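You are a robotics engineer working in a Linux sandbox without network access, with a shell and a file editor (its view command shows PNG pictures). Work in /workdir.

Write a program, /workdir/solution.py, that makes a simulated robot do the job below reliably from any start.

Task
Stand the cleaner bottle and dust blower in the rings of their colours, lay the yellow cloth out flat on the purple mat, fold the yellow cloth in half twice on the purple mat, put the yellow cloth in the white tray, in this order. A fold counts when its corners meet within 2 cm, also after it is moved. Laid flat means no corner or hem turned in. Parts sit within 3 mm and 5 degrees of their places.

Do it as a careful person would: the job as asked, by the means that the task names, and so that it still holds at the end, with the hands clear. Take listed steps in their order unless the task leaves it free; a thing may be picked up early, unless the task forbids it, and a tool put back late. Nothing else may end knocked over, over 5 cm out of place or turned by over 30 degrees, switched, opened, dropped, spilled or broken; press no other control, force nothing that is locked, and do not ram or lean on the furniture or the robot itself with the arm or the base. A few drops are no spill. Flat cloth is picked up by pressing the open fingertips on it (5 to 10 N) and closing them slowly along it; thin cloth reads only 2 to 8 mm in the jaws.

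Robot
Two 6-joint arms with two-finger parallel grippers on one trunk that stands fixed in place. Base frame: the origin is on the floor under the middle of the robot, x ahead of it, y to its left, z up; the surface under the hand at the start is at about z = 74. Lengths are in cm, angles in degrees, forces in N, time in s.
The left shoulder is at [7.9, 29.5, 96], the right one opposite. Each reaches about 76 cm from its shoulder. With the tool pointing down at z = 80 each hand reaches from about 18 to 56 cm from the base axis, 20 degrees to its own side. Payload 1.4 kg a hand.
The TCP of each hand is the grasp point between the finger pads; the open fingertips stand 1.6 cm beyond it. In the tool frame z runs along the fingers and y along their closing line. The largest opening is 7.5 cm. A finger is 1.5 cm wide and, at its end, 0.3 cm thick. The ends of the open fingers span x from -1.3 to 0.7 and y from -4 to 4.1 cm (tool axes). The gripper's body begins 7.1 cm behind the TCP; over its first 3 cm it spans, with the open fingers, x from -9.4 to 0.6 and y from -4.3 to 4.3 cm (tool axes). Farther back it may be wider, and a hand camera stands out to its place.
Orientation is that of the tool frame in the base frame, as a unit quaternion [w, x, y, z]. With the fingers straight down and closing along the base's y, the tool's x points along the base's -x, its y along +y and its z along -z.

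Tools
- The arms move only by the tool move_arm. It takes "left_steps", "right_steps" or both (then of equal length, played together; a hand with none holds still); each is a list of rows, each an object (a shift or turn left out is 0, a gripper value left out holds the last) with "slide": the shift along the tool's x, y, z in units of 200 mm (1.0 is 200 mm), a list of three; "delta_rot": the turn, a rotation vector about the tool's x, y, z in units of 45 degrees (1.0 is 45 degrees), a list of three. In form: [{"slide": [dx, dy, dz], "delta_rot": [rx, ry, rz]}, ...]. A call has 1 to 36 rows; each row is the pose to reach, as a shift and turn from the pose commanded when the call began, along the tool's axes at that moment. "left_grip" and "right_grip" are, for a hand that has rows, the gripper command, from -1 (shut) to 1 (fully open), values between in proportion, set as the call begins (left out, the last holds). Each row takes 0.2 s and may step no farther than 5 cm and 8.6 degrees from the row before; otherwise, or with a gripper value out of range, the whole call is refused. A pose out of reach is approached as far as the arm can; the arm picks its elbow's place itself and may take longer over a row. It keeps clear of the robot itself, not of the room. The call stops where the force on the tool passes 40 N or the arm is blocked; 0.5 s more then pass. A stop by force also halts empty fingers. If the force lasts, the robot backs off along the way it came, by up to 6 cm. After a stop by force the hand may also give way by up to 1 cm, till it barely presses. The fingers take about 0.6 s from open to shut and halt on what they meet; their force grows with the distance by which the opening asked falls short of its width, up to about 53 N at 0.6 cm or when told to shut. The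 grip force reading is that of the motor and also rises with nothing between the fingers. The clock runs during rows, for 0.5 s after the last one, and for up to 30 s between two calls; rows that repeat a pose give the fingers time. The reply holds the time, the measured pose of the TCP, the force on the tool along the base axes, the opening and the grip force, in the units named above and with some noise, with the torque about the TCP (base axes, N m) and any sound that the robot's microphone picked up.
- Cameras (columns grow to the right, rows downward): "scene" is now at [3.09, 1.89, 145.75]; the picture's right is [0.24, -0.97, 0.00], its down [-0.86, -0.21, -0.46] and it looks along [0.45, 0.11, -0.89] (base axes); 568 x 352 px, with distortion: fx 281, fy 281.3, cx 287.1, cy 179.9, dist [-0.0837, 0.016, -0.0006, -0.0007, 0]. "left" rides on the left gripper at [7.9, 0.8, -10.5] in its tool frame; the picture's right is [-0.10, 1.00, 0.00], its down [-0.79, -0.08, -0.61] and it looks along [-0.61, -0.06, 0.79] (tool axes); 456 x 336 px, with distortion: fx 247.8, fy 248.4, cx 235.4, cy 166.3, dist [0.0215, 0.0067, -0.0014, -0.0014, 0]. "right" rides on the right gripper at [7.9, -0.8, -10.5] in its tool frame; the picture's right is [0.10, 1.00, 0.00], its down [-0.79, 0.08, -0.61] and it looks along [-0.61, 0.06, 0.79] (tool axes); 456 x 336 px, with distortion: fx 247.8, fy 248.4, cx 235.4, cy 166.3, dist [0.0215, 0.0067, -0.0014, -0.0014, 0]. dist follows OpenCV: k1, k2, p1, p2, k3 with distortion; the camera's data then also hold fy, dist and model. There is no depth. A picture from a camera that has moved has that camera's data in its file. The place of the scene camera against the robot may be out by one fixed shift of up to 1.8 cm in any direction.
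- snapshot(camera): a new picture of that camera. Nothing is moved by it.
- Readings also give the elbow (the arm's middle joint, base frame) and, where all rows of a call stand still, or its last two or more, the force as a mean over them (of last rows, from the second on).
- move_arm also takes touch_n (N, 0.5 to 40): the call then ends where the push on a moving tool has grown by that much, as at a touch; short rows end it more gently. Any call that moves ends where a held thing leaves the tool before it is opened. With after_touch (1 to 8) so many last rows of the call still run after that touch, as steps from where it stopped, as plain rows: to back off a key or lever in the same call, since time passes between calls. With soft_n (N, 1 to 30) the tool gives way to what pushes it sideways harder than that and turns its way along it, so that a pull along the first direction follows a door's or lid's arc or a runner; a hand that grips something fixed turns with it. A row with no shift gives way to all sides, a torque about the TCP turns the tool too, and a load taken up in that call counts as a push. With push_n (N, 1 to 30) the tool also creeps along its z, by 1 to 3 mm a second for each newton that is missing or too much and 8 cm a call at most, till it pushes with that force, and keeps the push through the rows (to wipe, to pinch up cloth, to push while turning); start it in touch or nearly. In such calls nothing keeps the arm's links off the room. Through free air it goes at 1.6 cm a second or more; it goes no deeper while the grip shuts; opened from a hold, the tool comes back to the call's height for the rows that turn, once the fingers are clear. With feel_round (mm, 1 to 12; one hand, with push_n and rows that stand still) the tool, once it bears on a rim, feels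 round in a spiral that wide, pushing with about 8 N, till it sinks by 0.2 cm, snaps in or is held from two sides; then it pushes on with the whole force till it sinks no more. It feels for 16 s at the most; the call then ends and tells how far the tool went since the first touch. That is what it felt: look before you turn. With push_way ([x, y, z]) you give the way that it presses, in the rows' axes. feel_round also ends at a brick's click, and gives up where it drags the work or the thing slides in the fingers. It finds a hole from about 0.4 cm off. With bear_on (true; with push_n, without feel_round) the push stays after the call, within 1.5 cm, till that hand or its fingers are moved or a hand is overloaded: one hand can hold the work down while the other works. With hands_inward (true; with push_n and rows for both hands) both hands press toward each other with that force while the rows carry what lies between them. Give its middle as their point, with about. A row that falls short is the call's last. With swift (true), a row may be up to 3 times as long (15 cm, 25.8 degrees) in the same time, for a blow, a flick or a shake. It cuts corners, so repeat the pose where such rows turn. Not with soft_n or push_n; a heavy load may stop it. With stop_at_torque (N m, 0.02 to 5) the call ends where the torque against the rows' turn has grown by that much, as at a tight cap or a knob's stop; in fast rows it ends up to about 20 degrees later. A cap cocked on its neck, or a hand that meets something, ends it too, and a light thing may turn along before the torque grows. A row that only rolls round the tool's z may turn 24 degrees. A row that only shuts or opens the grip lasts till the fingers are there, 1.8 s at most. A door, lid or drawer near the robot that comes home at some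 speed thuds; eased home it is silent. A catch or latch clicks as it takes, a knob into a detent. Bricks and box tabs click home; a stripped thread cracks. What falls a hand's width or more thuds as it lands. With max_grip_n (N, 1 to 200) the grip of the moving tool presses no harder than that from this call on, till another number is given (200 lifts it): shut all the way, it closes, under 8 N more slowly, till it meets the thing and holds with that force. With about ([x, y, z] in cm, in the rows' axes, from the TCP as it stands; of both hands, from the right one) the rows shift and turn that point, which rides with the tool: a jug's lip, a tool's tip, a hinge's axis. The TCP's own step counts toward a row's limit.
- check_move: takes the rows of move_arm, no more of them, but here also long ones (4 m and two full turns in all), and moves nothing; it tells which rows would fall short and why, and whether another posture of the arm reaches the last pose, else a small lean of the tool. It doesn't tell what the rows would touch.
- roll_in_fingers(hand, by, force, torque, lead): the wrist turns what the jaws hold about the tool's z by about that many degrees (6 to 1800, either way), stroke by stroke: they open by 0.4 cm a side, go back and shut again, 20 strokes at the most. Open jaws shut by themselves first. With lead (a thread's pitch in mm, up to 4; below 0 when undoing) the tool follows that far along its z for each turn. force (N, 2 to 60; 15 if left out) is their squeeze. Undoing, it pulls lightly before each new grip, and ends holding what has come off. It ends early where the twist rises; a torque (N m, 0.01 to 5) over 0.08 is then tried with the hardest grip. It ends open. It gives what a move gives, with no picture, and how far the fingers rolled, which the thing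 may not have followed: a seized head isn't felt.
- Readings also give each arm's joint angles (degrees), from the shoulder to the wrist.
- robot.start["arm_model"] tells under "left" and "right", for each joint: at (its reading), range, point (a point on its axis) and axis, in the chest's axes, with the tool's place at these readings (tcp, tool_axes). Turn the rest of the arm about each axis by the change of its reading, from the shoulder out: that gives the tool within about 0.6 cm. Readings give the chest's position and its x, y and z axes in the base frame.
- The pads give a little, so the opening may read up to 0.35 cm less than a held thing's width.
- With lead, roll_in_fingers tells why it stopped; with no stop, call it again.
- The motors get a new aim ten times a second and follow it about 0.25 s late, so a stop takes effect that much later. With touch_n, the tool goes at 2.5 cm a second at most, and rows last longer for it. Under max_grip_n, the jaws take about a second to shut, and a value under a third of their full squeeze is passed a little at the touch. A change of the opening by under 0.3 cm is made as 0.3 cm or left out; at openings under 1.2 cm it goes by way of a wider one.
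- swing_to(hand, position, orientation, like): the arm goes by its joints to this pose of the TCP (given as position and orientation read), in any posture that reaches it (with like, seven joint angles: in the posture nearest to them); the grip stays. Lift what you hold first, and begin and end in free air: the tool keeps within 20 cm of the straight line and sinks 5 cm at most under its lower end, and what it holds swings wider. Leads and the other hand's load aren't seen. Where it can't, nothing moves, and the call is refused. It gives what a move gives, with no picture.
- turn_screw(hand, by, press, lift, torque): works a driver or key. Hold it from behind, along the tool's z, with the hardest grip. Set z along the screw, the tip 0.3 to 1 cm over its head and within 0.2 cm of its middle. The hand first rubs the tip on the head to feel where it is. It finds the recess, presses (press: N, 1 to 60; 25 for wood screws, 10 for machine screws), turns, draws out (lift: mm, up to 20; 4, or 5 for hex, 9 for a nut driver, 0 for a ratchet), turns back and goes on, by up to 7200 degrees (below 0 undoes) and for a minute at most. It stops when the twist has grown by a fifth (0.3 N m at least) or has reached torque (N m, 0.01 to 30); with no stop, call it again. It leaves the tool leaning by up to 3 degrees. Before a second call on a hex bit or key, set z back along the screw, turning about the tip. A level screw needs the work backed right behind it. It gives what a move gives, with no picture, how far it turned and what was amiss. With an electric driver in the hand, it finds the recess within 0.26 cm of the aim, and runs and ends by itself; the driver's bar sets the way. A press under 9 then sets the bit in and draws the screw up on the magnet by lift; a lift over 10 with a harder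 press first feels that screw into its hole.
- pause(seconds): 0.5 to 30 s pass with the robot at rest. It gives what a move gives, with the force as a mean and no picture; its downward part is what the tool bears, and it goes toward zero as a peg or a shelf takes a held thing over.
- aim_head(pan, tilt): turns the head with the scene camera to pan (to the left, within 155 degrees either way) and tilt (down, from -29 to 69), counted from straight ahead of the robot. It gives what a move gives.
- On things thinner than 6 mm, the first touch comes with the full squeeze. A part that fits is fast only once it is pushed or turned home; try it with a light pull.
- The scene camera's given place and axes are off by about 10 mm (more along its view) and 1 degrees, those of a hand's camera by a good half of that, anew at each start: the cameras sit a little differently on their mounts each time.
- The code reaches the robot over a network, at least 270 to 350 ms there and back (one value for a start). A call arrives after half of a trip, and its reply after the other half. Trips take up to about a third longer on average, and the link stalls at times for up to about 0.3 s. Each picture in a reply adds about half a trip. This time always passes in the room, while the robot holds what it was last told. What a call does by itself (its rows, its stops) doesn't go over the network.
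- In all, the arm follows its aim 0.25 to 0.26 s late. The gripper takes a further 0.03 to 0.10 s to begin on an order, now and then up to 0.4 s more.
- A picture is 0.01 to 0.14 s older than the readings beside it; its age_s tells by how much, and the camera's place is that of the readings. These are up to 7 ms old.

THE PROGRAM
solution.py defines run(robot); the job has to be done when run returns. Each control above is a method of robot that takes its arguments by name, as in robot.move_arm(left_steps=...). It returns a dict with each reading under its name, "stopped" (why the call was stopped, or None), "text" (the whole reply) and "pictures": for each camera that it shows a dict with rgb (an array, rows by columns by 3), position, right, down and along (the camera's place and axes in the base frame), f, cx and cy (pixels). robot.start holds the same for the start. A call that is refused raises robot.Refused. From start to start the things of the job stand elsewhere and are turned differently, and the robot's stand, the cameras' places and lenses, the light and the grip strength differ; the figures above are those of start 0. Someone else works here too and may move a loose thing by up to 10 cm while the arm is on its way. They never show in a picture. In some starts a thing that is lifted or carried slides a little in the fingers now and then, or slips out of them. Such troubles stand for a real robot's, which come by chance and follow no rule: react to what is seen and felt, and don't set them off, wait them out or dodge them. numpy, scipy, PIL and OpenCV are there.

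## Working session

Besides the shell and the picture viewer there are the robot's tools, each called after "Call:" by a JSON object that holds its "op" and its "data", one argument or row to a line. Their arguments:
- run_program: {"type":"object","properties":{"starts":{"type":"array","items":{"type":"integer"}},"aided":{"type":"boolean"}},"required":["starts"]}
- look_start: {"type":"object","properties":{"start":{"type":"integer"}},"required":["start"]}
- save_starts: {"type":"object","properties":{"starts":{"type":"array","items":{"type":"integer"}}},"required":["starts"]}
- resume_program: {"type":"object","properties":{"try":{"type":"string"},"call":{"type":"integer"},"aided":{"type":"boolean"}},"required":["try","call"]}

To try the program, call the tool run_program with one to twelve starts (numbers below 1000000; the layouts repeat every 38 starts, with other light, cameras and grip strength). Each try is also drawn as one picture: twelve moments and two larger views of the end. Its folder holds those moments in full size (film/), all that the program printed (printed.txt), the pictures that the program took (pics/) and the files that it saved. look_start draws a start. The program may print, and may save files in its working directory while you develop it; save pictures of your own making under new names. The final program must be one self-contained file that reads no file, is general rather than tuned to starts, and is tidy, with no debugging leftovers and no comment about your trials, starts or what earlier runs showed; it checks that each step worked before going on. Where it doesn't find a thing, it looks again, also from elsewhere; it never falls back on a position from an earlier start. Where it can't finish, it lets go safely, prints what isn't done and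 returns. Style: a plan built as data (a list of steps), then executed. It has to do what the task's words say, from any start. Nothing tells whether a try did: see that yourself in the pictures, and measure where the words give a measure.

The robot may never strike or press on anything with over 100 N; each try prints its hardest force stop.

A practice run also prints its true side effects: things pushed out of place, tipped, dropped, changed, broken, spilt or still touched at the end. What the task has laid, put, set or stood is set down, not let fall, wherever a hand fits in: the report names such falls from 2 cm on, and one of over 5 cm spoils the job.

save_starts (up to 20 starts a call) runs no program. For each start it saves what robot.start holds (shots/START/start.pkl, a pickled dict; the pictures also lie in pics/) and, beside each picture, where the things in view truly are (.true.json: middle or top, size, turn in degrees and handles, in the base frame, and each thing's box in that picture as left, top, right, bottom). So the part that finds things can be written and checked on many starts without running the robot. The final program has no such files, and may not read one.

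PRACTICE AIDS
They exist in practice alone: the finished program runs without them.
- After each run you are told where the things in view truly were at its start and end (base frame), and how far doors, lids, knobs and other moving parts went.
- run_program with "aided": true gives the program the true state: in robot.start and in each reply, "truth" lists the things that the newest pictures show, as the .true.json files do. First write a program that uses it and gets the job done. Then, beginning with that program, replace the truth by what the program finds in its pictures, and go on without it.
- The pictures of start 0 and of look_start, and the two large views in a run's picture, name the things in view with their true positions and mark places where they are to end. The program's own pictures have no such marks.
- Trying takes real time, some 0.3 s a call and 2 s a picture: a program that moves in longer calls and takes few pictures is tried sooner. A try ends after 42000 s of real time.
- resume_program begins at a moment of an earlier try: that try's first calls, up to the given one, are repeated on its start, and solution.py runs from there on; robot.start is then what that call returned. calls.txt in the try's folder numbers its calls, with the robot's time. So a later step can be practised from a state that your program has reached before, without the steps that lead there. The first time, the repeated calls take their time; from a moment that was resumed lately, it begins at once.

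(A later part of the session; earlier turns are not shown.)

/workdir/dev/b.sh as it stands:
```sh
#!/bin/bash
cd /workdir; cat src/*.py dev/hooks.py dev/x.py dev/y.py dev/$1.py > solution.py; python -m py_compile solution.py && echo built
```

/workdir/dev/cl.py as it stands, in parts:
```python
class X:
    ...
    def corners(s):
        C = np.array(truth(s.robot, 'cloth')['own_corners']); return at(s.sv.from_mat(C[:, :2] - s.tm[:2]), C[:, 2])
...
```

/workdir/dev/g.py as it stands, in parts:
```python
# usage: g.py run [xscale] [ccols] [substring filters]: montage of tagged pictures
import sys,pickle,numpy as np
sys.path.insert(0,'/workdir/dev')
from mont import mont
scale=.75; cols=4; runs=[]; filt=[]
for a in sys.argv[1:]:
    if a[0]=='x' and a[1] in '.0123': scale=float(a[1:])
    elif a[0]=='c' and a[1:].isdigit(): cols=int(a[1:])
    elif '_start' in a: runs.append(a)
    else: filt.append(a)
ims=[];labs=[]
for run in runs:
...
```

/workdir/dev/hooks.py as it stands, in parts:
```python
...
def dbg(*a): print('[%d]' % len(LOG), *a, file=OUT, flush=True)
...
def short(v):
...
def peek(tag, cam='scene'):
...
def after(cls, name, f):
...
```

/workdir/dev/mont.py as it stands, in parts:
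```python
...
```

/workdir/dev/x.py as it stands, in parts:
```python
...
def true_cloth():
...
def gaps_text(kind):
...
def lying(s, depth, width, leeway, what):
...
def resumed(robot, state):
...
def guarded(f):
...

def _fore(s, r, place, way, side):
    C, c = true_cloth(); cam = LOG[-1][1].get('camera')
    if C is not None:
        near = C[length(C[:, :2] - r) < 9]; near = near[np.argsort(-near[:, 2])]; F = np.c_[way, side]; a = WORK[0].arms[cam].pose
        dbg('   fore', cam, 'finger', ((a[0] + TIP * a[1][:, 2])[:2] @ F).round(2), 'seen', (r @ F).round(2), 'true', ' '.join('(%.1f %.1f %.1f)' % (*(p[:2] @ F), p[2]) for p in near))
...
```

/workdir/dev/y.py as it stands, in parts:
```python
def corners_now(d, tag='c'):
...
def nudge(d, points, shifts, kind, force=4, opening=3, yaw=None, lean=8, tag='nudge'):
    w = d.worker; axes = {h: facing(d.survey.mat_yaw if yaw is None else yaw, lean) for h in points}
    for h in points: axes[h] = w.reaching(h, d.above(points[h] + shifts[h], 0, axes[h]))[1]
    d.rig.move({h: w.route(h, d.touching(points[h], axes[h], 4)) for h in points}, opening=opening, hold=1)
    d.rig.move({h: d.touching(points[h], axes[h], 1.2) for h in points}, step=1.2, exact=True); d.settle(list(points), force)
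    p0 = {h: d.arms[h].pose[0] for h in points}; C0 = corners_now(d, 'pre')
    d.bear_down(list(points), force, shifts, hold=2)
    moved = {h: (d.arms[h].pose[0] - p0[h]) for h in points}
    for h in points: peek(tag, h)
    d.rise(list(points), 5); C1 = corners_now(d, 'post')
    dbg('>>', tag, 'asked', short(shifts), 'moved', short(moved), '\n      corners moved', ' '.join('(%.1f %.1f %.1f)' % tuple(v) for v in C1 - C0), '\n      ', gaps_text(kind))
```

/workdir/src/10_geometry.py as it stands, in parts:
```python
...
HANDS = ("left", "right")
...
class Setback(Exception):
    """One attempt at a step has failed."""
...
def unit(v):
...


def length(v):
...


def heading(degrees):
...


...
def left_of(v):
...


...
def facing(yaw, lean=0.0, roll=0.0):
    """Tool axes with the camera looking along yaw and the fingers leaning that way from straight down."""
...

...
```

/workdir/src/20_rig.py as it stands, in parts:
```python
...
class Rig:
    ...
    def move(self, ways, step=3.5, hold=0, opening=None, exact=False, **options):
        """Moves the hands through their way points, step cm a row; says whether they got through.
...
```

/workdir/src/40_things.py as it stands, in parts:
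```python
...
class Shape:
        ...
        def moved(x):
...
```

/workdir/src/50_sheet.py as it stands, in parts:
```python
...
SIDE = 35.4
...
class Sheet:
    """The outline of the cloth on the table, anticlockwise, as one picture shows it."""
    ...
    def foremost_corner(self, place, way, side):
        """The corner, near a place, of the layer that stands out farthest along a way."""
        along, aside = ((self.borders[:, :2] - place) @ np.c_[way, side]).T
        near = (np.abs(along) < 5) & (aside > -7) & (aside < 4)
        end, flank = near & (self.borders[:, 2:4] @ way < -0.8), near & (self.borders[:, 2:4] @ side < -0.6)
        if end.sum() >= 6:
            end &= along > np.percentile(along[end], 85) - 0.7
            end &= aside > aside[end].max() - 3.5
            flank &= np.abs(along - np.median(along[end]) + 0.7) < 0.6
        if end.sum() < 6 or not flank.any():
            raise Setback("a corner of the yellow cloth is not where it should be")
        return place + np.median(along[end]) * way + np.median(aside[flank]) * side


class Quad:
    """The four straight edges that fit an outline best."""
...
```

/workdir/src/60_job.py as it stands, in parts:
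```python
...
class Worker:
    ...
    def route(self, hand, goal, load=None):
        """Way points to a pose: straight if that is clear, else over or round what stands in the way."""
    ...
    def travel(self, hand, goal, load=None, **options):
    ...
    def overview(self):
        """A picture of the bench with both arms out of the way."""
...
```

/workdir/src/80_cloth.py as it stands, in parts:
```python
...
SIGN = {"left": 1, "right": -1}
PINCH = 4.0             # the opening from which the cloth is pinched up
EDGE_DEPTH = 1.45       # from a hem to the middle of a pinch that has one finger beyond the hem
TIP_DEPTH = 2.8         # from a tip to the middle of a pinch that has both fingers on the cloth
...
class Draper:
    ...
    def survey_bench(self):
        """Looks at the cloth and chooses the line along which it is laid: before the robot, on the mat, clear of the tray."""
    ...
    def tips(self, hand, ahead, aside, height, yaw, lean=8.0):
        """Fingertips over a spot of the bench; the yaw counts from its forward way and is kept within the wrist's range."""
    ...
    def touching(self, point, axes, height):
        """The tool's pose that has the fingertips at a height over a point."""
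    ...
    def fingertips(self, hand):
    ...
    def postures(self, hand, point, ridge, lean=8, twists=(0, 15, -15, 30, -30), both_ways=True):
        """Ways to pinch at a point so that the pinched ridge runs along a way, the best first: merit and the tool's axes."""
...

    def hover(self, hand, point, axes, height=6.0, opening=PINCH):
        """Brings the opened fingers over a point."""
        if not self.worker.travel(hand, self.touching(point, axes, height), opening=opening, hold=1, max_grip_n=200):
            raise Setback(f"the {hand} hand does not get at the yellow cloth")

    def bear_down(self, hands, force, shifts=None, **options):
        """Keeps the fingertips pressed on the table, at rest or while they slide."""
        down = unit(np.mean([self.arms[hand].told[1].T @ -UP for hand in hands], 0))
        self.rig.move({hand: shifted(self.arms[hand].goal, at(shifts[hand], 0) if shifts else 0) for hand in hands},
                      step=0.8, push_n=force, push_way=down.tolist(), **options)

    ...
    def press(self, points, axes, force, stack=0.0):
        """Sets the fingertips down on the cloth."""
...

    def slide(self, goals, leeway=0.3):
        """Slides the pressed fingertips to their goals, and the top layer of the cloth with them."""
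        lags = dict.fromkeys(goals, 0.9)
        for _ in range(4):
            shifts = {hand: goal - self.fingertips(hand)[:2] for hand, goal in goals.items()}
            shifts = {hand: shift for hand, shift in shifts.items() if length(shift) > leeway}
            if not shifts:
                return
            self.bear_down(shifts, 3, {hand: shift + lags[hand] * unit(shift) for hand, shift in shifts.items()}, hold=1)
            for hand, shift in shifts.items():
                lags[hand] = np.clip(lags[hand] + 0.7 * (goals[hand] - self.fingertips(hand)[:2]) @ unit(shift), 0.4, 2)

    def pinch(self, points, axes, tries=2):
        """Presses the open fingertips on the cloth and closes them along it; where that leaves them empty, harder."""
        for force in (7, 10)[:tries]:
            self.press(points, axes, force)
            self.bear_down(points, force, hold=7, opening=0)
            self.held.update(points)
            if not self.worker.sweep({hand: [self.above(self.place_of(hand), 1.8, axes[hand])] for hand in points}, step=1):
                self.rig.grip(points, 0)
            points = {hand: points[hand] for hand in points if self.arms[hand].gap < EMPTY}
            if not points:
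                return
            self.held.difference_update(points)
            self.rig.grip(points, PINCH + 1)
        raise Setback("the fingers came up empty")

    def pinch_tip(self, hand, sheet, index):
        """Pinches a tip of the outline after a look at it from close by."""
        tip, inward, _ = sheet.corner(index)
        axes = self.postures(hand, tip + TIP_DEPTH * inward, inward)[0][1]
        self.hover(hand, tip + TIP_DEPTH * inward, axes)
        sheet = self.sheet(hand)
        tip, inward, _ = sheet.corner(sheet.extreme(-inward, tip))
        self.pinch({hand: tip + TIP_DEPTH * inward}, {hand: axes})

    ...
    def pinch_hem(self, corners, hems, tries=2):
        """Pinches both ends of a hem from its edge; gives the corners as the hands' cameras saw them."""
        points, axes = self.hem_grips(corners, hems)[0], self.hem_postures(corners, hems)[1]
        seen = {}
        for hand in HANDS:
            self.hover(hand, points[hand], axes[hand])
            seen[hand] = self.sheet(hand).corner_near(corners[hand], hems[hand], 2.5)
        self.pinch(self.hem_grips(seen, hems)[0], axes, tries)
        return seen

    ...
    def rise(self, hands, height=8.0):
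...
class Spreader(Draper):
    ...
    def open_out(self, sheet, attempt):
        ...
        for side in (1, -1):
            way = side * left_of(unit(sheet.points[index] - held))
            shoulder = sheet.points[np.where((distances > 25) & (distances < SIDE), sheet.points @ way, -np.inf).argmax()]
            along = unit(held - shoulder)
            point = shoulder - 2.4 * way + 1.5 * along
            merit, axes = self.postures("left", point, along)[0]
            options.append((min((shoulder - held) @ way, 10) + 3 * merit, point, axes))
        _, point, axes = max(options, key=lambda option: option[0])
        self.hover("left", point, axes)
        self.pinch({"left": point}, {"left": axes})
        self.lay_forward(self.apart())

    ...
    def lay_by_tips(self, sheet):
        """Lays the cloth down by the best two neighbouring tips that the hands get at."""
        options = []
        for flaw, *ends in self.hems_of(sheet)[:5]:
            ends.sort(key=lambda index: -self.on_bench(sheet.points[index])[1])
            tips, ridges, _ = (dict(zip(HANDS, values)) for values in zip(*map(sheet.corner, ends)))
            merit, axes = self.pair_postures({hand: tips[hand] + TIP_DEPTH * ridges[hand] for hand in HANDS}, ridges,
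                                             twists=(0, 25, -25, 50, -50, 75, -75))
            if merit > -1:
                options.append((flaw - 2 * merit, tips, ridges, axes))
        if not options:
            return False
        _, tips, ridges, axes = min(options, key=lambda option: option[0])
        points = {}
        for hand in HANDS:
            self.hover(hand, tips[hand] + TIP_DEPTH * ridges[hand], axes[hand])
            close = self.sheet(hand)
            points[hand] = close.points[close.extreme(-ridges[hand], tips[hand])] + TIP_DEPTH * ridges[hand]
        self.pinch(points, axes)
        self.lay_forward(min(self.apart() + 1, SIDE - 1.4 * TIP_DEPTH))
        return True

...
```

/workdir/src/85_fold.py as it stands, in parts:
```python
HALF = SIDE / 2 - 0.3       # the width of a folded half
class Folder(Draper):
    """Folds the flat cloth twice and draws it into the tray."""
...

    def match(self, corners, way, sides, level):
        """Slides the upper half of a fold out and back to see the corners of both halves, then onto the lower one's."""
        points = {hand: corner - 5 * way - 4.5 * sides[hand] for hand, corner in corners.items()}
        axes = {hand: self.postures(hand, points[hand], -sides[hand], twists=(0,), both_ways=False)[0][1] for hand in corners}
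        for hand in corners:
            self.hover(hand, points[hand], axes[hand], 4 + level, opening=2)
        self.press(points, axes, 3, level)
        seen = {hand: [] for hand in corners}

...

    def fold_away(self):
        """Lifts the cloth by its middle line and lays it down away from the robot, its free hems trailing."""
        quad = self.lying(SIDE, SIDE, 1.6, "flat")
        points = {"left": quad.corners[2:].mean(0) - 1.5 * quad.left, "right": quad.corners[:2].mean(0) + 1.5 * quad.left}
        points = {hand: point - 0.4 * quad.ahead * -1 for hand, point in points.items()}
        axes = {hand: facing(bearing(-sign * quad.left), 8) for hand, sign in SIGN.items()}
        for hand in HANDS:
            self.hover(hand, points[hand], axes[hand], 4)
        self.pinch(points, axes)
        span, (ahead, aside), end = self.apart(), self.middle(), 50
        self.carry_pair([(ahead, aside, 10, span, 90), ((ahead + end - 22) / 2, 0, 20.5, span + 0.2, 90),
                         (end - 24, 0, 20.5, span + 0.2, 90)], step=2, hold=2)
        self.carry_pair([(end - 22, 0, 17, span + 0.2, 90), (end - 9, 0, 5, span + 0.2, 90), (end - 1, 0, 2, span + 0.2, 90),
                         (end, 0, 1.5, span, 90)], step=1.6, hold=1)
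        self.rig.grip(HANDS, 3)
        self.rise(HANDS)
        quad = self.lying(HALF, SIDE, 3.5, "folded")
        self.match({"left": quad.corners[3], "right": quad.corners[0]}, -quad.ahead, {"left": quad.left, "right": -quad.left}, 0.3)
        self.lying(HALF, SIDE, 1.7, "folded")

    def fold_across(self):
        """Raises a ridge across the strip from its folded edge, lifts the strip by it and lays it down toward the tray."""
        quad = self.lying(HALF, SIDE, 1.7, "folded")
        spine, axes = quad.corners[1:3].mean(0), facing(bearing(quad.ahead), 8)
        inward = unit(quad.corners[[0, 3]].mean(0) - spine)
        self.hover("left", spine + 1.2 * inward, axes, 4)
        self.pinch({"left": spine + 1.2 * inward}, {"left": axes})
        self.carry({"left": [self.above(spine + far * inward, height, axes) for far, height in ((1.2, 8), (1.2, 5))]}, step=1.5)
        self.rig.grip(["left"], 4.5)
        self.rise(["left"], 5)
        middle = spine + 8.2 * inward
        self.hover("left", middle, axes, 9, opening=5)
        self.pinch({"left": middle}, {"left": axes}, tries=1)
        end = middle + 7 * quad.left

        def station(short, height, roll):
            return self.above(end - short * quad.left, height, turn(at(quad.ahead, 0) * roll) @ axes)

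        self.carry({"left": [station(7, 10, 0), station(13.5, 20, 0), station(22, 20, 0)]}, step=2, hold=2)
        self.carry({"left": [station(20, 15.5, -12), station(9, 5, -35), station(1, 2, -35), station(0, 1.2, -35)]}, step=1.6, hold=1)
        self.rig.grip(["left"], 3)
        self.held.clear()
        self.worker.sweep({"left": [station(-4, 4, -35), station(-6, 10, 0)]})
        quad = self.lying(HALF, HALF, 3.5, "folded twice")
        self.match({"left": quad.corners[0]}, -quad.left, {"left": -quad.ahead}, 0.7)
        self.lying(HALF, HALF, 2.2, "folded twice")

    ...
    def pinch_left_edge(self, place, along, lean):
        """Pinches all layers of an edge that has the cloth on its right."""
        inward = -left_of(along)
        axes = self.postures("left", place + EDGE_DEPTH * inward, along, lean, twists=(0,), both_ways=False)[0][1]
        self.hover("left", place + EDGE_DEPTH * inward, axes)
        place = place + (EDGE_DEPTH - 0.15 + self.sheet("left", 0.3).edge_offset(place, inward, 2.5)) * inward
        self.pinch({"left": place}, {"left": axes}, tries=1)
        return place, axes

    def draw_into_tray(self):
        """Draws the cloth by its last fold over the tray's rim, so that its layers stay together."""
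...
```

View /workdir/view/a.png

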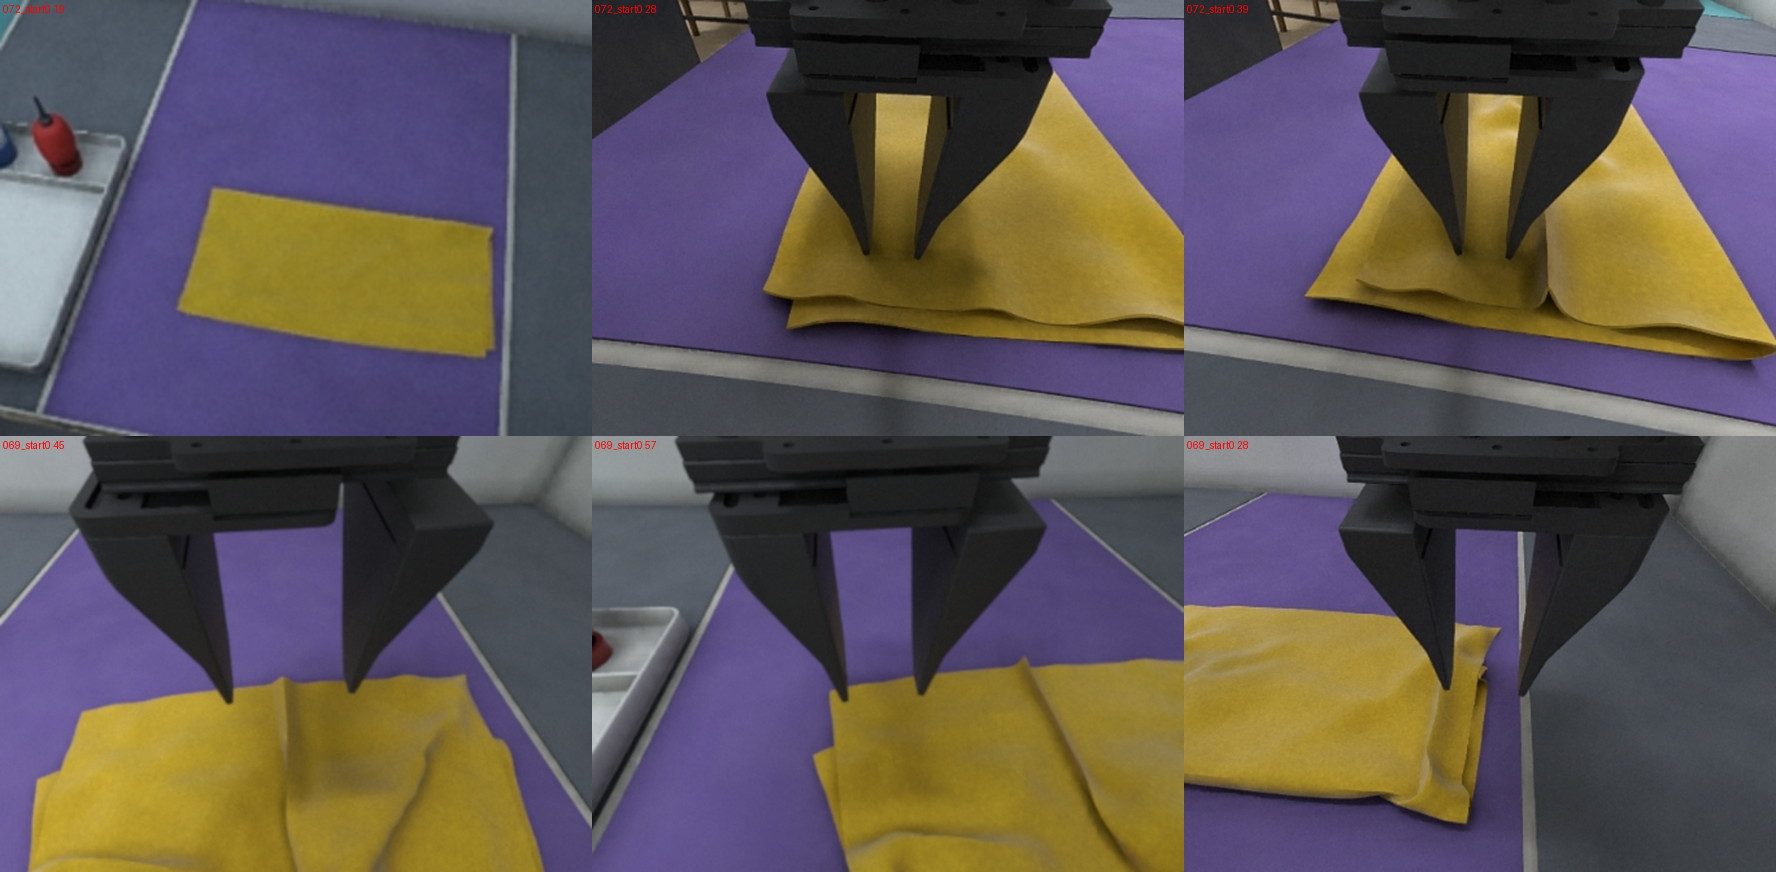

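```bash
cd /workdir && sed -n '168,171p;186,190p' runs/072_start0/calls.txt | cut -c1-100; python - <<'EOF'
s=open('src/80_cloth.py').read()
a=s.index('    def slide(self'); b=s.index('    def pinch(self')
s=s[:a]+'''    def slide(self, shifts, force=2):
        """Slides the pressed fingertips, and the top layer of the cloth with them; friction makes the arms trail their command."""
        goals = {hand: self.fingertips(hand)[:2] + shift for hand, shift in shifts.items()}
        ways, lag = {hand: unit(shift) for hand, shift in shifts.items()}, 0.6
        for _ in range(4):
            shifts = {hand: goal - self.fingertips(hand)[:2] for hand, goal in goals.items()}
            shifts = {hand: shift + lag * ways[hand] for hand, shift in shifts.items() if shift @ ways[hand] > 0.2}
            if not shifts:
                return
            self.bear_down(shifts, force, shifts, hold=1)
            lag = 0.1

'''+s[b:]
open('src/80_cloth.py','w').write(s)
s=open('dev/y.py').read()
s=s.replace("d.bear_down(list(points), force, shifts, hold=2)\n","d.slide(shifts, force); F = [d.arms[h].force.tolist() for h in points]\n")
s=s.replace("""    for h in points: peek(tag, h)
    d.rise(list(points), 5); C1 = corners_now(d, 'post')
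    dbg('>>', tag, 'asked', short(shifts), 'moved', short(moved), '\\n      corners moved', ' '.join('(%.1f %.1f %.1f)' % tuple(v) for v in C1 - C0), '\\n      ', gaps_text(kind))""",
"""    d.rise(list(points), 5); C1 = corners_now(d, 'post'); order = np.lexsort((-C0[:, 2], -np.round(C0[:, 1] - C0[:, 1].mean(), -1)))
    dbg('>>', tag, 'moved', *[v[:2].round(1) for v in moved.values()], 'F', *[f[2] for f in F], 'corners', ' '.join('(%.1f %.1f)' % tuple(v[:2]) for v in (C1 - C0)[order]), gaps_text(kind))""")
s=s.replace("axes = {h: facing(d.survey.mat_yaw if yaw is None else yaw, lean) for h in points}","axes = {h: facing(d.survey.mat_yaw if yaw is None else yaw * SIGN[h], lean) for h in points}")
open('dev/y.py','w').write(s)
EOF
cat > dev/e45.py <<'EOF'
def eye(d, h, target, yaw, lean, height, tag):
    axes = facing(yaw, lean); d.worker.travel(h, d.touching(target + 3 * heading(yaw), axes, height), opening=7.5, hold=1); peek(tag, h)
def go(robot):
    w = resumed(robot, '018_start0/stood'); d = Folder(w); q = Quad(d.survey_bench(), 0); dbg(gaps_text(1))
    for amount, force, yaw, opening in ((-3, 1, 0, 3), (2, 1, 0, 3), (-2, 1, -90, 0), (2, 1, -90, 0), (-2, 4, -90, 3), (2, 4, -90, 3), (-2, 4, 0, 0), (2.5, 4, 0, 0), (-1.5, 1, 0, 0), (1, 1, 0, 0)):
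        back = 13 if amount < 0 else 7
        P = {'left': q.corners[3] + back * q.ahead - 5 * q.left, 'right': q.corners[0] + back * q.ahead + 5 * q.left}
        nudge(d, P, {h: -amount * q.ahead for h in HANDS}, 1, force=force, yaw=yaw, opening=opening, tag='%s N%s y%s o%s' % (amount, force, yaw, opening))
        if force == 1 and yaw == 0:
            eye(d, 'left', q.corners[3], -30, 10, 5, 'eye'); eye(d, 'right', q.corners[0], 30, 10, 5, 'eye')
    d.survey_bench()
run = guarded(go)
EOF
dev/b.sh e45
```

```text
168 348.3 s move_arm
169 353.0 s move_arm
170 354.0 s move_arm
171 355.6 s move_arm
186 394.0 s move_arm
187 398.9 s move_arm
188 399.2 s snapshot
189 405.1 s move_arm
190 409.4 s move_arm
built
```

Call:
{"op": "resume_program", "data": {
  "try": "072_start0",
  "call": 188,
  "aided": true
}}

```text
start 0: the program ran to its end; ended at 544 s after 102 calls; force stops 0; side effects: none; picture: runs/073_start0/film.png
truly, at the start (base frame, cm): blue screen cleaner bottle middle [42.9, 16.1, 81.2], turned -69.0 degrees; red dust blower middle [60.9, 7.5, 80.4], turned 2.0 degrees; yellow cloth middle [43.9, -23.8, 75.8], its own corners [[37.6, -19.3, 74.1], [36.0, -30.8, 74.1], [51.3, -24.1, 74.1], [43.5, -15.6, 74.5]], 25% lying open; purple mat top [54.6, 8.6, 74.0], turned -90.0 degrees; white tray top [36.8, 46.9, 74.4], turned -90.0 degrees; white tray middle [40.6, 46.9, 75.8], turned -90.0 degrees
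truly, at the end (base frame, cm): blue screen cleaner bottle middle [53.0, 51.9, 81.6], turned -22.0 degrees; red dust blower middle [53.1, 42.1, 80.8], turned 39.0 degrees; yellow cloth middle [42.8, 3.5, 74.3], its own corners [[34.0, 21.7, 74.3], [34.6, 20.7, 74.1], [35.7, -15.0, 74.3], [33.7, -13.7, 74.5]], 51% lying open; purple mat top [54.6, 8.6, 74.0], turned -90.0 degrees; white tray top [36.8, 46.9, 74.4], turned -90.0 degrees; white tray middle [40.6, 46.9, 75.8], turned -90.0 degrees
```

```bash
cd /workdir && R=$(ls runs | tail -1); echo $R; grep -v "  <" runs/$R/dbg.txt | cut -c1-220; python dev/g.py $R x1 c4 eye survey_bench
```

```text
073_start0
[2] max 1.70  L 1.04 (0.3 1.0 0.0) R 1.70 (-1.2 1.1 0.5)
[9] >> -3 N1 y0 o3 moved [3.7 0. ] [3.8 0. ] F 0.1 0.4 corners (0.0 0.0) (0.0 0.0) (0.0 0.0) (0.0 0.0) max 1.70  L 1.04 (0.3 1.0 0.0) R 1.70 (-1.2 1.1 0.5)
[20] >> 2 N1 y0 o3 moved [-2.6 -0. ] [-2.7 -0.1] F -1.8 0.1 corners (0.0 0.0) (0.0 0.0) (0.0 0.0) (0.0 0.0) max 1.70  L 1.04 (0.3 1.0 0.0) R 1.70 (-1.2 1.1 0.5)
[31] >> -2 N1 y-90 o0 moved [ 2.7 -0. ] [2.8 0.1] F 1.1 0.9 corners (0.0 0.0) (0.0 0.0) (0.0 0.0) (0.0 0.0) max 1.70  L 1.04 (0.3 1.0 0.0) R 1.70 (-1.2 1.1 0.5)
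[38] >> 2 N1 y-90 o0 moved [-2.7  0. ] [-2.6 -0.1] F -1.0 -1.6 corners (0.0 0.0) (0.0 0.0) (0.0 0.0) (0.0 0.0) max 1.70  L 1.04 (0.3 1.0 0.0) R 1.70 (-1.2 1.1 0.5)
[48] >> -2 N4 y-90 o3 moved [1.9 0. ] [ 2.1 -0.1] F 5.0 6.7 corners (1.7 -0.0) (0.1 -0.0) (1.6 0.2) (0.0 0.1) max 2.15  L 2.15 (1.9 1.0 0.0) R 1.50 (0.4 1.2 0.8)
[58] >> 2 N4 y-90 o3 moved [-2.  -0.1] [-2.   0.1] F 6.8 6.8 corners (-2.0 0.1) (-0.1 0.0) (-2.3 0.0) (-0.8 0.0) max 1.70  L 1.12 (0.0 1.1 0.2) R 1.70 (-1.1 1.2 0.5)
[68] >> -2 N4 y0 o0 moved [2.1 0. ] [2. 0.] F 6.0 3.6 corners (2.1 -0.0) (0.0 0.0) (1.8 -0.0) (0.0 0.0) max 2.38  L 2.38 (2.1 1.1 0.2) R 1.56 (0.7 1.2 0.7)
[78] >> 2.5 N4 y0 o0 moved [-2.8 -0.1] [-2.9  0.2] F 5.2 6.1 corners (-2.8 -0.1) (-0.1 0.0) (-2.8 0.1) (0.0 0.0) max 2.39  L 1.18 (-0.6 1.0 0.2) R 2.39 (-2.0 1.3 0.2)
[85] >> -1.5 N1 y0 o0 moved [ 2.2 -0.1] [2.2 0.1] F 0.0 0.8 corners (0.0 0.0) (0.0 0.0) (0.0 0.0) (0.0 0.0) max 2.39  L 1.18 (-0.6 1.0 0.2) R 2.39 (-2.0 1.3 0.2)
[96] >> 1 N1 y0 o0 moved [-1.6 -0.1] [-1.7 -0.1] F -1.0 -1.7 corners (0.0 0.0) (0.0 0.0) (0.0 0.0) (0.0 0.0) max 2.39  L 1.18 (-0.6 1.0 0.2) R 2.39 (-2.0 1.3 0.2)
[102] == END t=544
```

View /workdir/view/a.png

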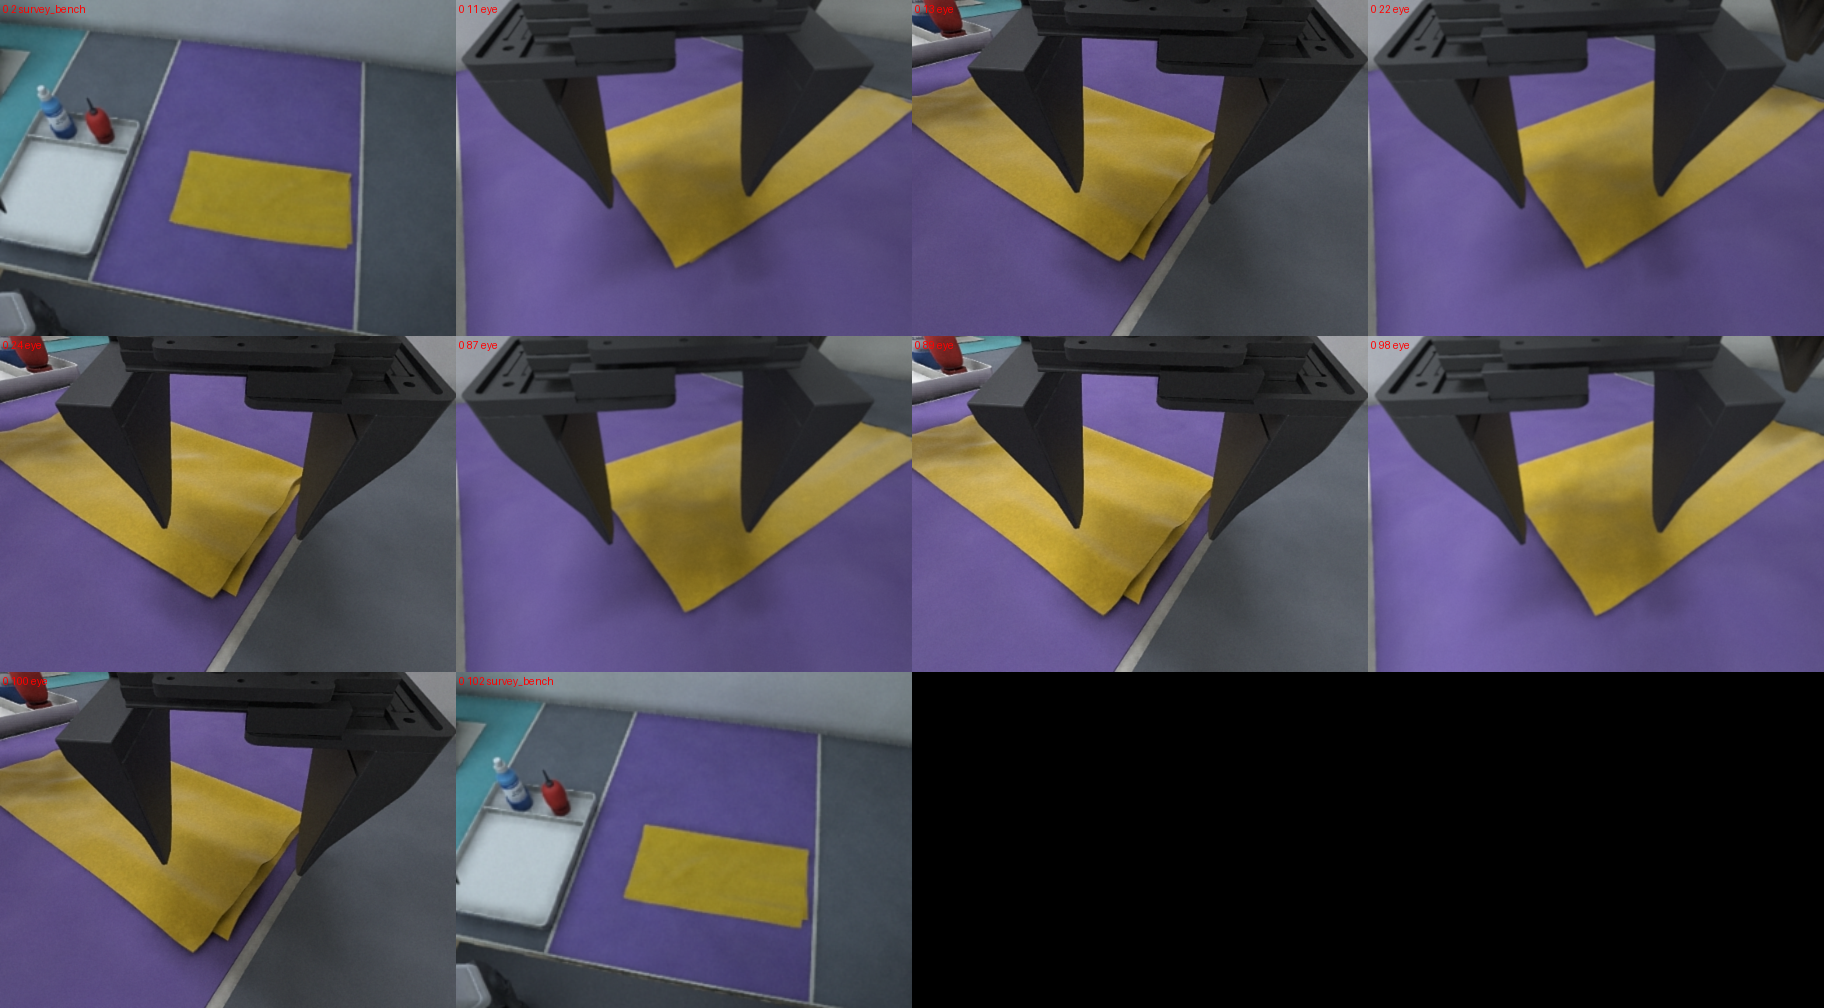

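```bash
cd /workdir && python - <<'EOF'
s=open('src/85_fold.py').read()
a=s.index('    def match(self'); b=s.index('    def fold_away(self')
s=s[:a]+'''    def front(self, corners, way, level):
        """The two corners of the half that stands out farthest along a way."""
        sheet, side = Sheet(self.worker.overview(), self.survey, level), unit(corners[0] - corners[1])
        return np.array([sheet.foremost_corner(corner, way, sign * side) for corner, sign in zip(corners, (1, -1))])

    def draw(self, places, corners, way, depth, shifts, level):
        """Draws the upper half of a fold so that its corners shift; the fingertips press at places along its edge, a depth behind."""
        aside = shifts.mean(0) @ left_of(way) * (1 - depth / HALF) * left_of(way)
        points = {hand: np.array([1 - share, share]) @ corners - depth * way for hand, share in places.items()}
        axes = {hand: self.postures(hand, point, way, twists=(0, 25, -25))[0][1] for hand, point in points.items()}
        self.hover(points, axes, level + 3, opening=0)
        self.press(points, axes, 4, level)
        self.slide({hand: np.array([1 - share, share]) @ shifts @ way * way + aside for hand, share in places.items()})
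        self.rise(list(places), 4)

    def match(self, places, corners, way, level):
        """Draws the upper half of a fold back to see the lower one's corners, out to see its own, and then onto them."""
        lower, behind = self.front(corners, way, level), np.zeros(2)
        for _ in range(3):
            before, step = lower, 3 - behind
            self.draw(places, lower, way, 13, -np.outer(step, way), level)
            lower = self.front(lower, way, level)
            behind += step - (before - lower) @ way
            if behind.min() > 1.6:
                break
        upper = lower - np.outer(behind, way)
        for _ in range(5):
            shifts = lower + 2 * way - upper
            out = (upper - lower) @ way
            if out.min() < 1.3:
                shifts = np.outer(shifts @ way, way)
            elif abs(shifts.mean(0) @ left_of(way)) < 0.4:
                break
            self.draw(places, upper, way, 6, shifts, level)
            upper = self.front(lower + 2 * way, way, level)
        self.draw(places, upper, way, 13, lower - upper, level)

'''+s[b:]
s=s.replace('''        points = {hand: point - 0.4 * quad.ahead * -1 for hand, point in points.items()}
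''','')
s=s.replace('''        for hand in HANDS:
            self.hover(hand, points[hand], axes[hand], 4)
''','''        self.hover(points, axes, 4)
''')
s=s.replace('''self.match({"left": quad.corners[3], "right": quad.corners[0]}, -quad.ahead, {"left": quad.left, "right": -quad.left}, 0.3)''','''self.match({"left": 0.14, "right": 0.86}, quad.corners[[3, 0]], -quad.ahead, 0.3)''')
s=s.replace('''self.match({"left": quad.corners[0]}, -quad.left, {"left": -quad.ahead}, 0.7)''','''self.match({"left": 0.45}, quad.corners[:2], -quad.left, 0.6)''')
s=s.replace('self.hover("left", spine + 1.2 * inward, axes, 4)','self.hover({"left": spine + 1.2 * inward}, {"left": axes}, 4)')
s=s.replace('self.hover("left", middle, axes, 9, opening=5)','self.hover({"left": middle}, {"left": axes}, 9, opening=5)')
s=s.replace('self.hover("left", place + EDGE_DEPTH * inward, axes)','self.hover({"left": place + EDGE_DEPTH * inward}, {"left": axes})')
open('src/85_fold.py','w').write(s)
s=open('src/80_cloth.py').read()
a=s.index('    def hover(self'); b=s.index('    def bear_down(self')
s=s[:a]+'''    def hover(self, points, axes, height=6.0, opening=PINCH):
        """Brings the fingers over their points."""
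        ways = {hand: self.worker.route(hand, self.touching(point, axes[hand], height)) for hand, point in points.items()}
        if not self.rig.move(ways, opening=opening, hold=1, max_grip_n=200):
            raise Setback("the hands do not get at the yellow cloth")

'''+s[b:]
s=s.replace('def slide(self, shifts, force=2)','def slide(self, shifts, force=4)')
s=s.replace('self.hover(hand, tip + TIP_DEPTH * inward, axes)','self.hover({hand: tip + TIP_DEPTH * inward}, {hand: axes})')
s=s.replace('self.hover(hand, points[hand], axes[hand])','self.hover({hand: points[hand]}, axes)')
s=s.replace('self.hover("left", point, axes)','self.hover({"left": point}, {"left": axes})')
s=s.replace('self.hover(hand, tips[hand] + TIP_DEPTH * ridges[hand], axes[hand])','self.hover({hand: tips[hand] + TIP_DEPTH * ridges[hand]}, axes)')
open('src/80_cloth.py','w').write(s)
s=open('src/50_sheet.py').read()
s=s.replace("flank &= np.abs(along - np.median(along[end]) + 0.7) < 0.6","flank &= np.abs(along - np.median(along[end]) + 0.9) < 0.5")
open('src/50_sheet.py','w').write(s)
s=open('dev/x.py').read()
s=s[:s.index('def _fore(')]+'''
def _front(s, r, corners, way, level):
    C, c = true_cloth(); F = np.c_[way, left_of(way)]; t = ''
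    for p in r:
        t += ' | seen %s' % (p @ F).round(1)
        if C is not None:
            near = C[length(C[:, :2] - p) < 9]; t += ''.join(' (%.1f %.1f %.1f)' % (*((q[:2] - p) @ F), q[2]) for q in near)
    dbg('   front', t)
after(Folder, 'front', _front)
before(Folder, 'draw', lambda s, places, corners, way, depth, shifts, level: dbg('   draw', depth, (shifts @ np.c_[way, left_of(way)]).round(1).tolist()))
'''
open('dev/x.py','w').write(s)
EOF
cat > dev/e44.py <<'EOF'
after(Draper, 'carry', lambda s, r, *a, **k: peek('carry'))
after(Draper, 'hover', lambda s, r, h, *a, **k: peek('hover', 'left') if k.get('opening') == 5 else 0)
def go(robot):
    w = resumed(robot, '018_start0/stood'); d = Folder(w)
    quad = d.lying(HALF, SIDE, 3.5, "folded")
    d.match({"left": 0.14, "right": 0.86}, quad.corners[[3, 0]], -quad.ahead, 0.3); d.survey_bench(); dbg(gaps_text(1))
    d.fold_across(); d.draw_into_tray()
run = guarded(go)
EOF
dev/b.sh e44
```

```text
built
```

Call:
{"op": "resume_program", "data": {
  "try": "072_start0",
  "call": 188,
  "aided": true
}}

```text
start 0: the program ran to its end; ended at 742 s after 170 calls; force stops 0; side effects: none; picture: runs/074_start0/film.png
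truly, at the start (base frame, cm): blue screen cleaner bottle middle [42.9, 16.1, 81.2], turned -69.0 degrees; red dust blower middle [60.9, 7.5, 80.4], turned 2.0 degrees; yellow cloth middle [43.9, -23.8, 75.8], its own corners [[37.6, -19.3, 74.1], [36.0, -30.8, 74.1], [51.3, -24.1, 74.1], [43.5, -15.6, 74.5]], 25% lying open; purple mat top [54.6, 8.6, 74.0], turned -90.0 degrees; white tray top [36.8, 46.9, 74.4], turned -90.0 degrees; white tray middle [40.6, 46.9, 75.8], turned -90.0 degrees
truly, at the end (base frame, cm): blue screen cleaner bottle middle [53.0, 51.9, 81.6], turned -22.0 degrees; red dust blower middle [53.1, 42.1, 80.8], turned 39.0 degrees; yellow cloth middle [43.8, 8.0, 74.7], its own corners [[36.4, 1.5, 74.1], [34.8, 0.0, 74.1], [34.7, -1.6, 74.4], [35.0, 2.1, 75.1]], 27% lying open; purple mat top [54.6, 8.6, 74.0], turned -90.0 degrees; white tray top [36.8, 46.9, 74.4], turned -90.0 degrees; white tray middle [40.6, 46.9, 75.8], turned -90.0 degrees
```

```bash
cd /workdir && R=$(ls runs | tail -1); echo $R; grep -v "  <" runs/$R/dbg.txt | cut -c1-200; python dev/g.py $R x.6 c7
```

```text
074_start0
[2]    lying folded sides [18.2 35.6 18.3 36.6] ragged 0.9 blunt 1.3 mid [42.6 -0.5] yaw 1
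[3]    front  | seen [-33.8 -21.3] (-0.4 -0.1 0.1) (-0.1 0.9 0.1) | seen [-33.9  14.7] (-1.2 0.8 0.1) (0.0 -0.3 0.6)
[3]    draw 13 [[-3.0, 0.0], [-3.0, 0.0]]
[14]    front  | seen [-33.9 -20.4] (-3.4 -0.9 0.2) (-0.1 0.0 0.1) | seen [-35.1  15.3] (0.1 0.0 0.2) (-1.6 -1.3 0.9)
[14]    draw 6 [[4.9, -0.0], [3.8, 0.0]]
[25]    front  | seen [-31.8 -21.2] (-0.2 -0.0 0.2) (-0.2 1.3 0.1) | seen [-33.   14.2] (-2.0 1.2 0.2) (0.0 -0.2 0.4)
[25]    draw 6 [[-0.1, 0.8], [-0.1, 1.1]]
[36]    front  | seen [-31.8 -21.1] (-0.2 0.1 0.3) (-0.1 1.2 0.1) | seen [-32.8  14.4] (-2.3 1.0 0.2) (-0.0 -0.1 0.4)
[36]    draw 6 [[-0.0, 0.7], [-0.3, 0.9]]
[46]    front  | seen [-31.8 -21. ] (-0.2 0.0 0.2) (-0.2 1.1 0.1) | seen [-32.8  14.6] (-2.2 0.9 0.2) (-0.1 -0.1 0.5)
[46]    draw 6 [[-0.1, 0.6], [-0.3, 0.7]]
[56]    front  | seen [-31.8 -20.9] (-0.2 -0.0 0.3) (-0.2 1.0 0.1) | seen [-32.9  14.7] (-2.2 0.8 0.1) (0.0 -0.1 0.5)
[56]    draw 6 [[-0.1, 0.5], [-0.2, 0.6]]
[66]    front  | seen [-31.8 -20.8] (-0.1 0.0 0.3) (-0.2 0.9 0.1) | seen [-32.9  14.8] (-2.1 0.8 0.1) (-0.0 -0.2 0.5)
[66]    draw 13 [[-2.1, 0.4], [-2.2, 0.6]]
[77] max 2.46  L 2.46 (2.2 1.1 0.1) R 1.22 (-0.2 0.9 0.8)
[77] -- fold_across () t=543
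[78]    lying folded sides [17.5 35.5 18.2 36.2] ragged 0.6 blunt 0.9 mid [42.2 -0.6] yaw 6
[85]    pinched left [49.9 -0. ] yaw 5 lean 8 gap 0.26
[97]    pinched left [42.9 -0.5] yaw 5 lean 8 gap 0.34
[105]    lying folded twice sides [18.1 17.7 17.8 20. ] ragged 1.3 blunt 1.8 mid [43.8  1.6] yaw 7
[105] == rough2 max 2.67 (-0.2 0.7 1.1) (-0.4 -1.3 0.5) (-0.2 -0.3 0.3) (0.8 1.0 0.1)
[106]    front  | seen [ 8.6 35.1] (-2.3 1.2 0.1) (-1.0 0.2 0.3) (-0.0 -0.1 0.5) (-2.0 0.2 1.1) | seen [ 8.2 52.4]
[106]    draw 13 [[-3.0, -0.0], [-3.0, -0.0]]
[117]    front  | seen [ 5.5 34.6] (-1.5 1.2 0.1) (-0.4 0.0 0.4) (-0.2 -0.3 0.8) (-2.4 0.3 1.2) | seen [ 6.6 51.7]
[117]    draw 13 [[-3.1, -0.0], [-1.7, -0.0]]
[127]    front  | seen [ 4.7 34.1] (-0.7 1.7 0.1) (-0.3 0.3 0.4) (-0.8 -0.2 0.9) (-4.0 0.6 1.0) | seen [ 5.8 50.8]
[127]    draw 6 [[4.2, -0.0], [4.3, -0.0]]
[138]    front  | seen [ 8.2 34.5] (-4.2 1.3 0.1) (-2.2 -0.1 0.2) (-0.1 0.0 0.1) (-3.0 0.3 1.0) | seen [ 8.  51.5]
[138]    draw 6 [[-1.5, -0.4], [-0.2, -0.7]]
[148]    front  | seen [ 8.2 34.5] (-4.2 1.3 0.1) (-2.2 -0.1 0.2) (-0.1 -0.1 0.1) (-3.4 0.3 1.1) | seen [ 7.9 51.3]
[148]    draw 6 [[-1.5, -0.4], [-0.0, -0.5]]
[159]    front  | seen [ 7.7 34.2] (-3.8 1.5 0.1) (-2.0 0.0 0.2) (-0.2 -0.1 0.4) (-3.6 0.2 1.0) | seen [ 7.8 50.8]
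[159]    draw 13 [[-3.0, -0.1], [-1.9, 0.0]]
[169]    lying folded twice sides [18.  17.7 18.2 21.5] ragged 1.4 blunt 2.0 mid [43.   3.9] yaw -4
[169] == FOLD2 max 3.78 (-0.2 1.6 1.1) (-0.5 -2.1 0.4) (-0.4 -0.5 0.1) (1.2 1.0 0.1)
[169]   !! SETBACK the yellow cloth does not lie folded twice on the mat lying<lying<fold_across<g
[169] TROUBLE the yellow cloth does not lie folded twice on the mat
[170] == END t=741
```

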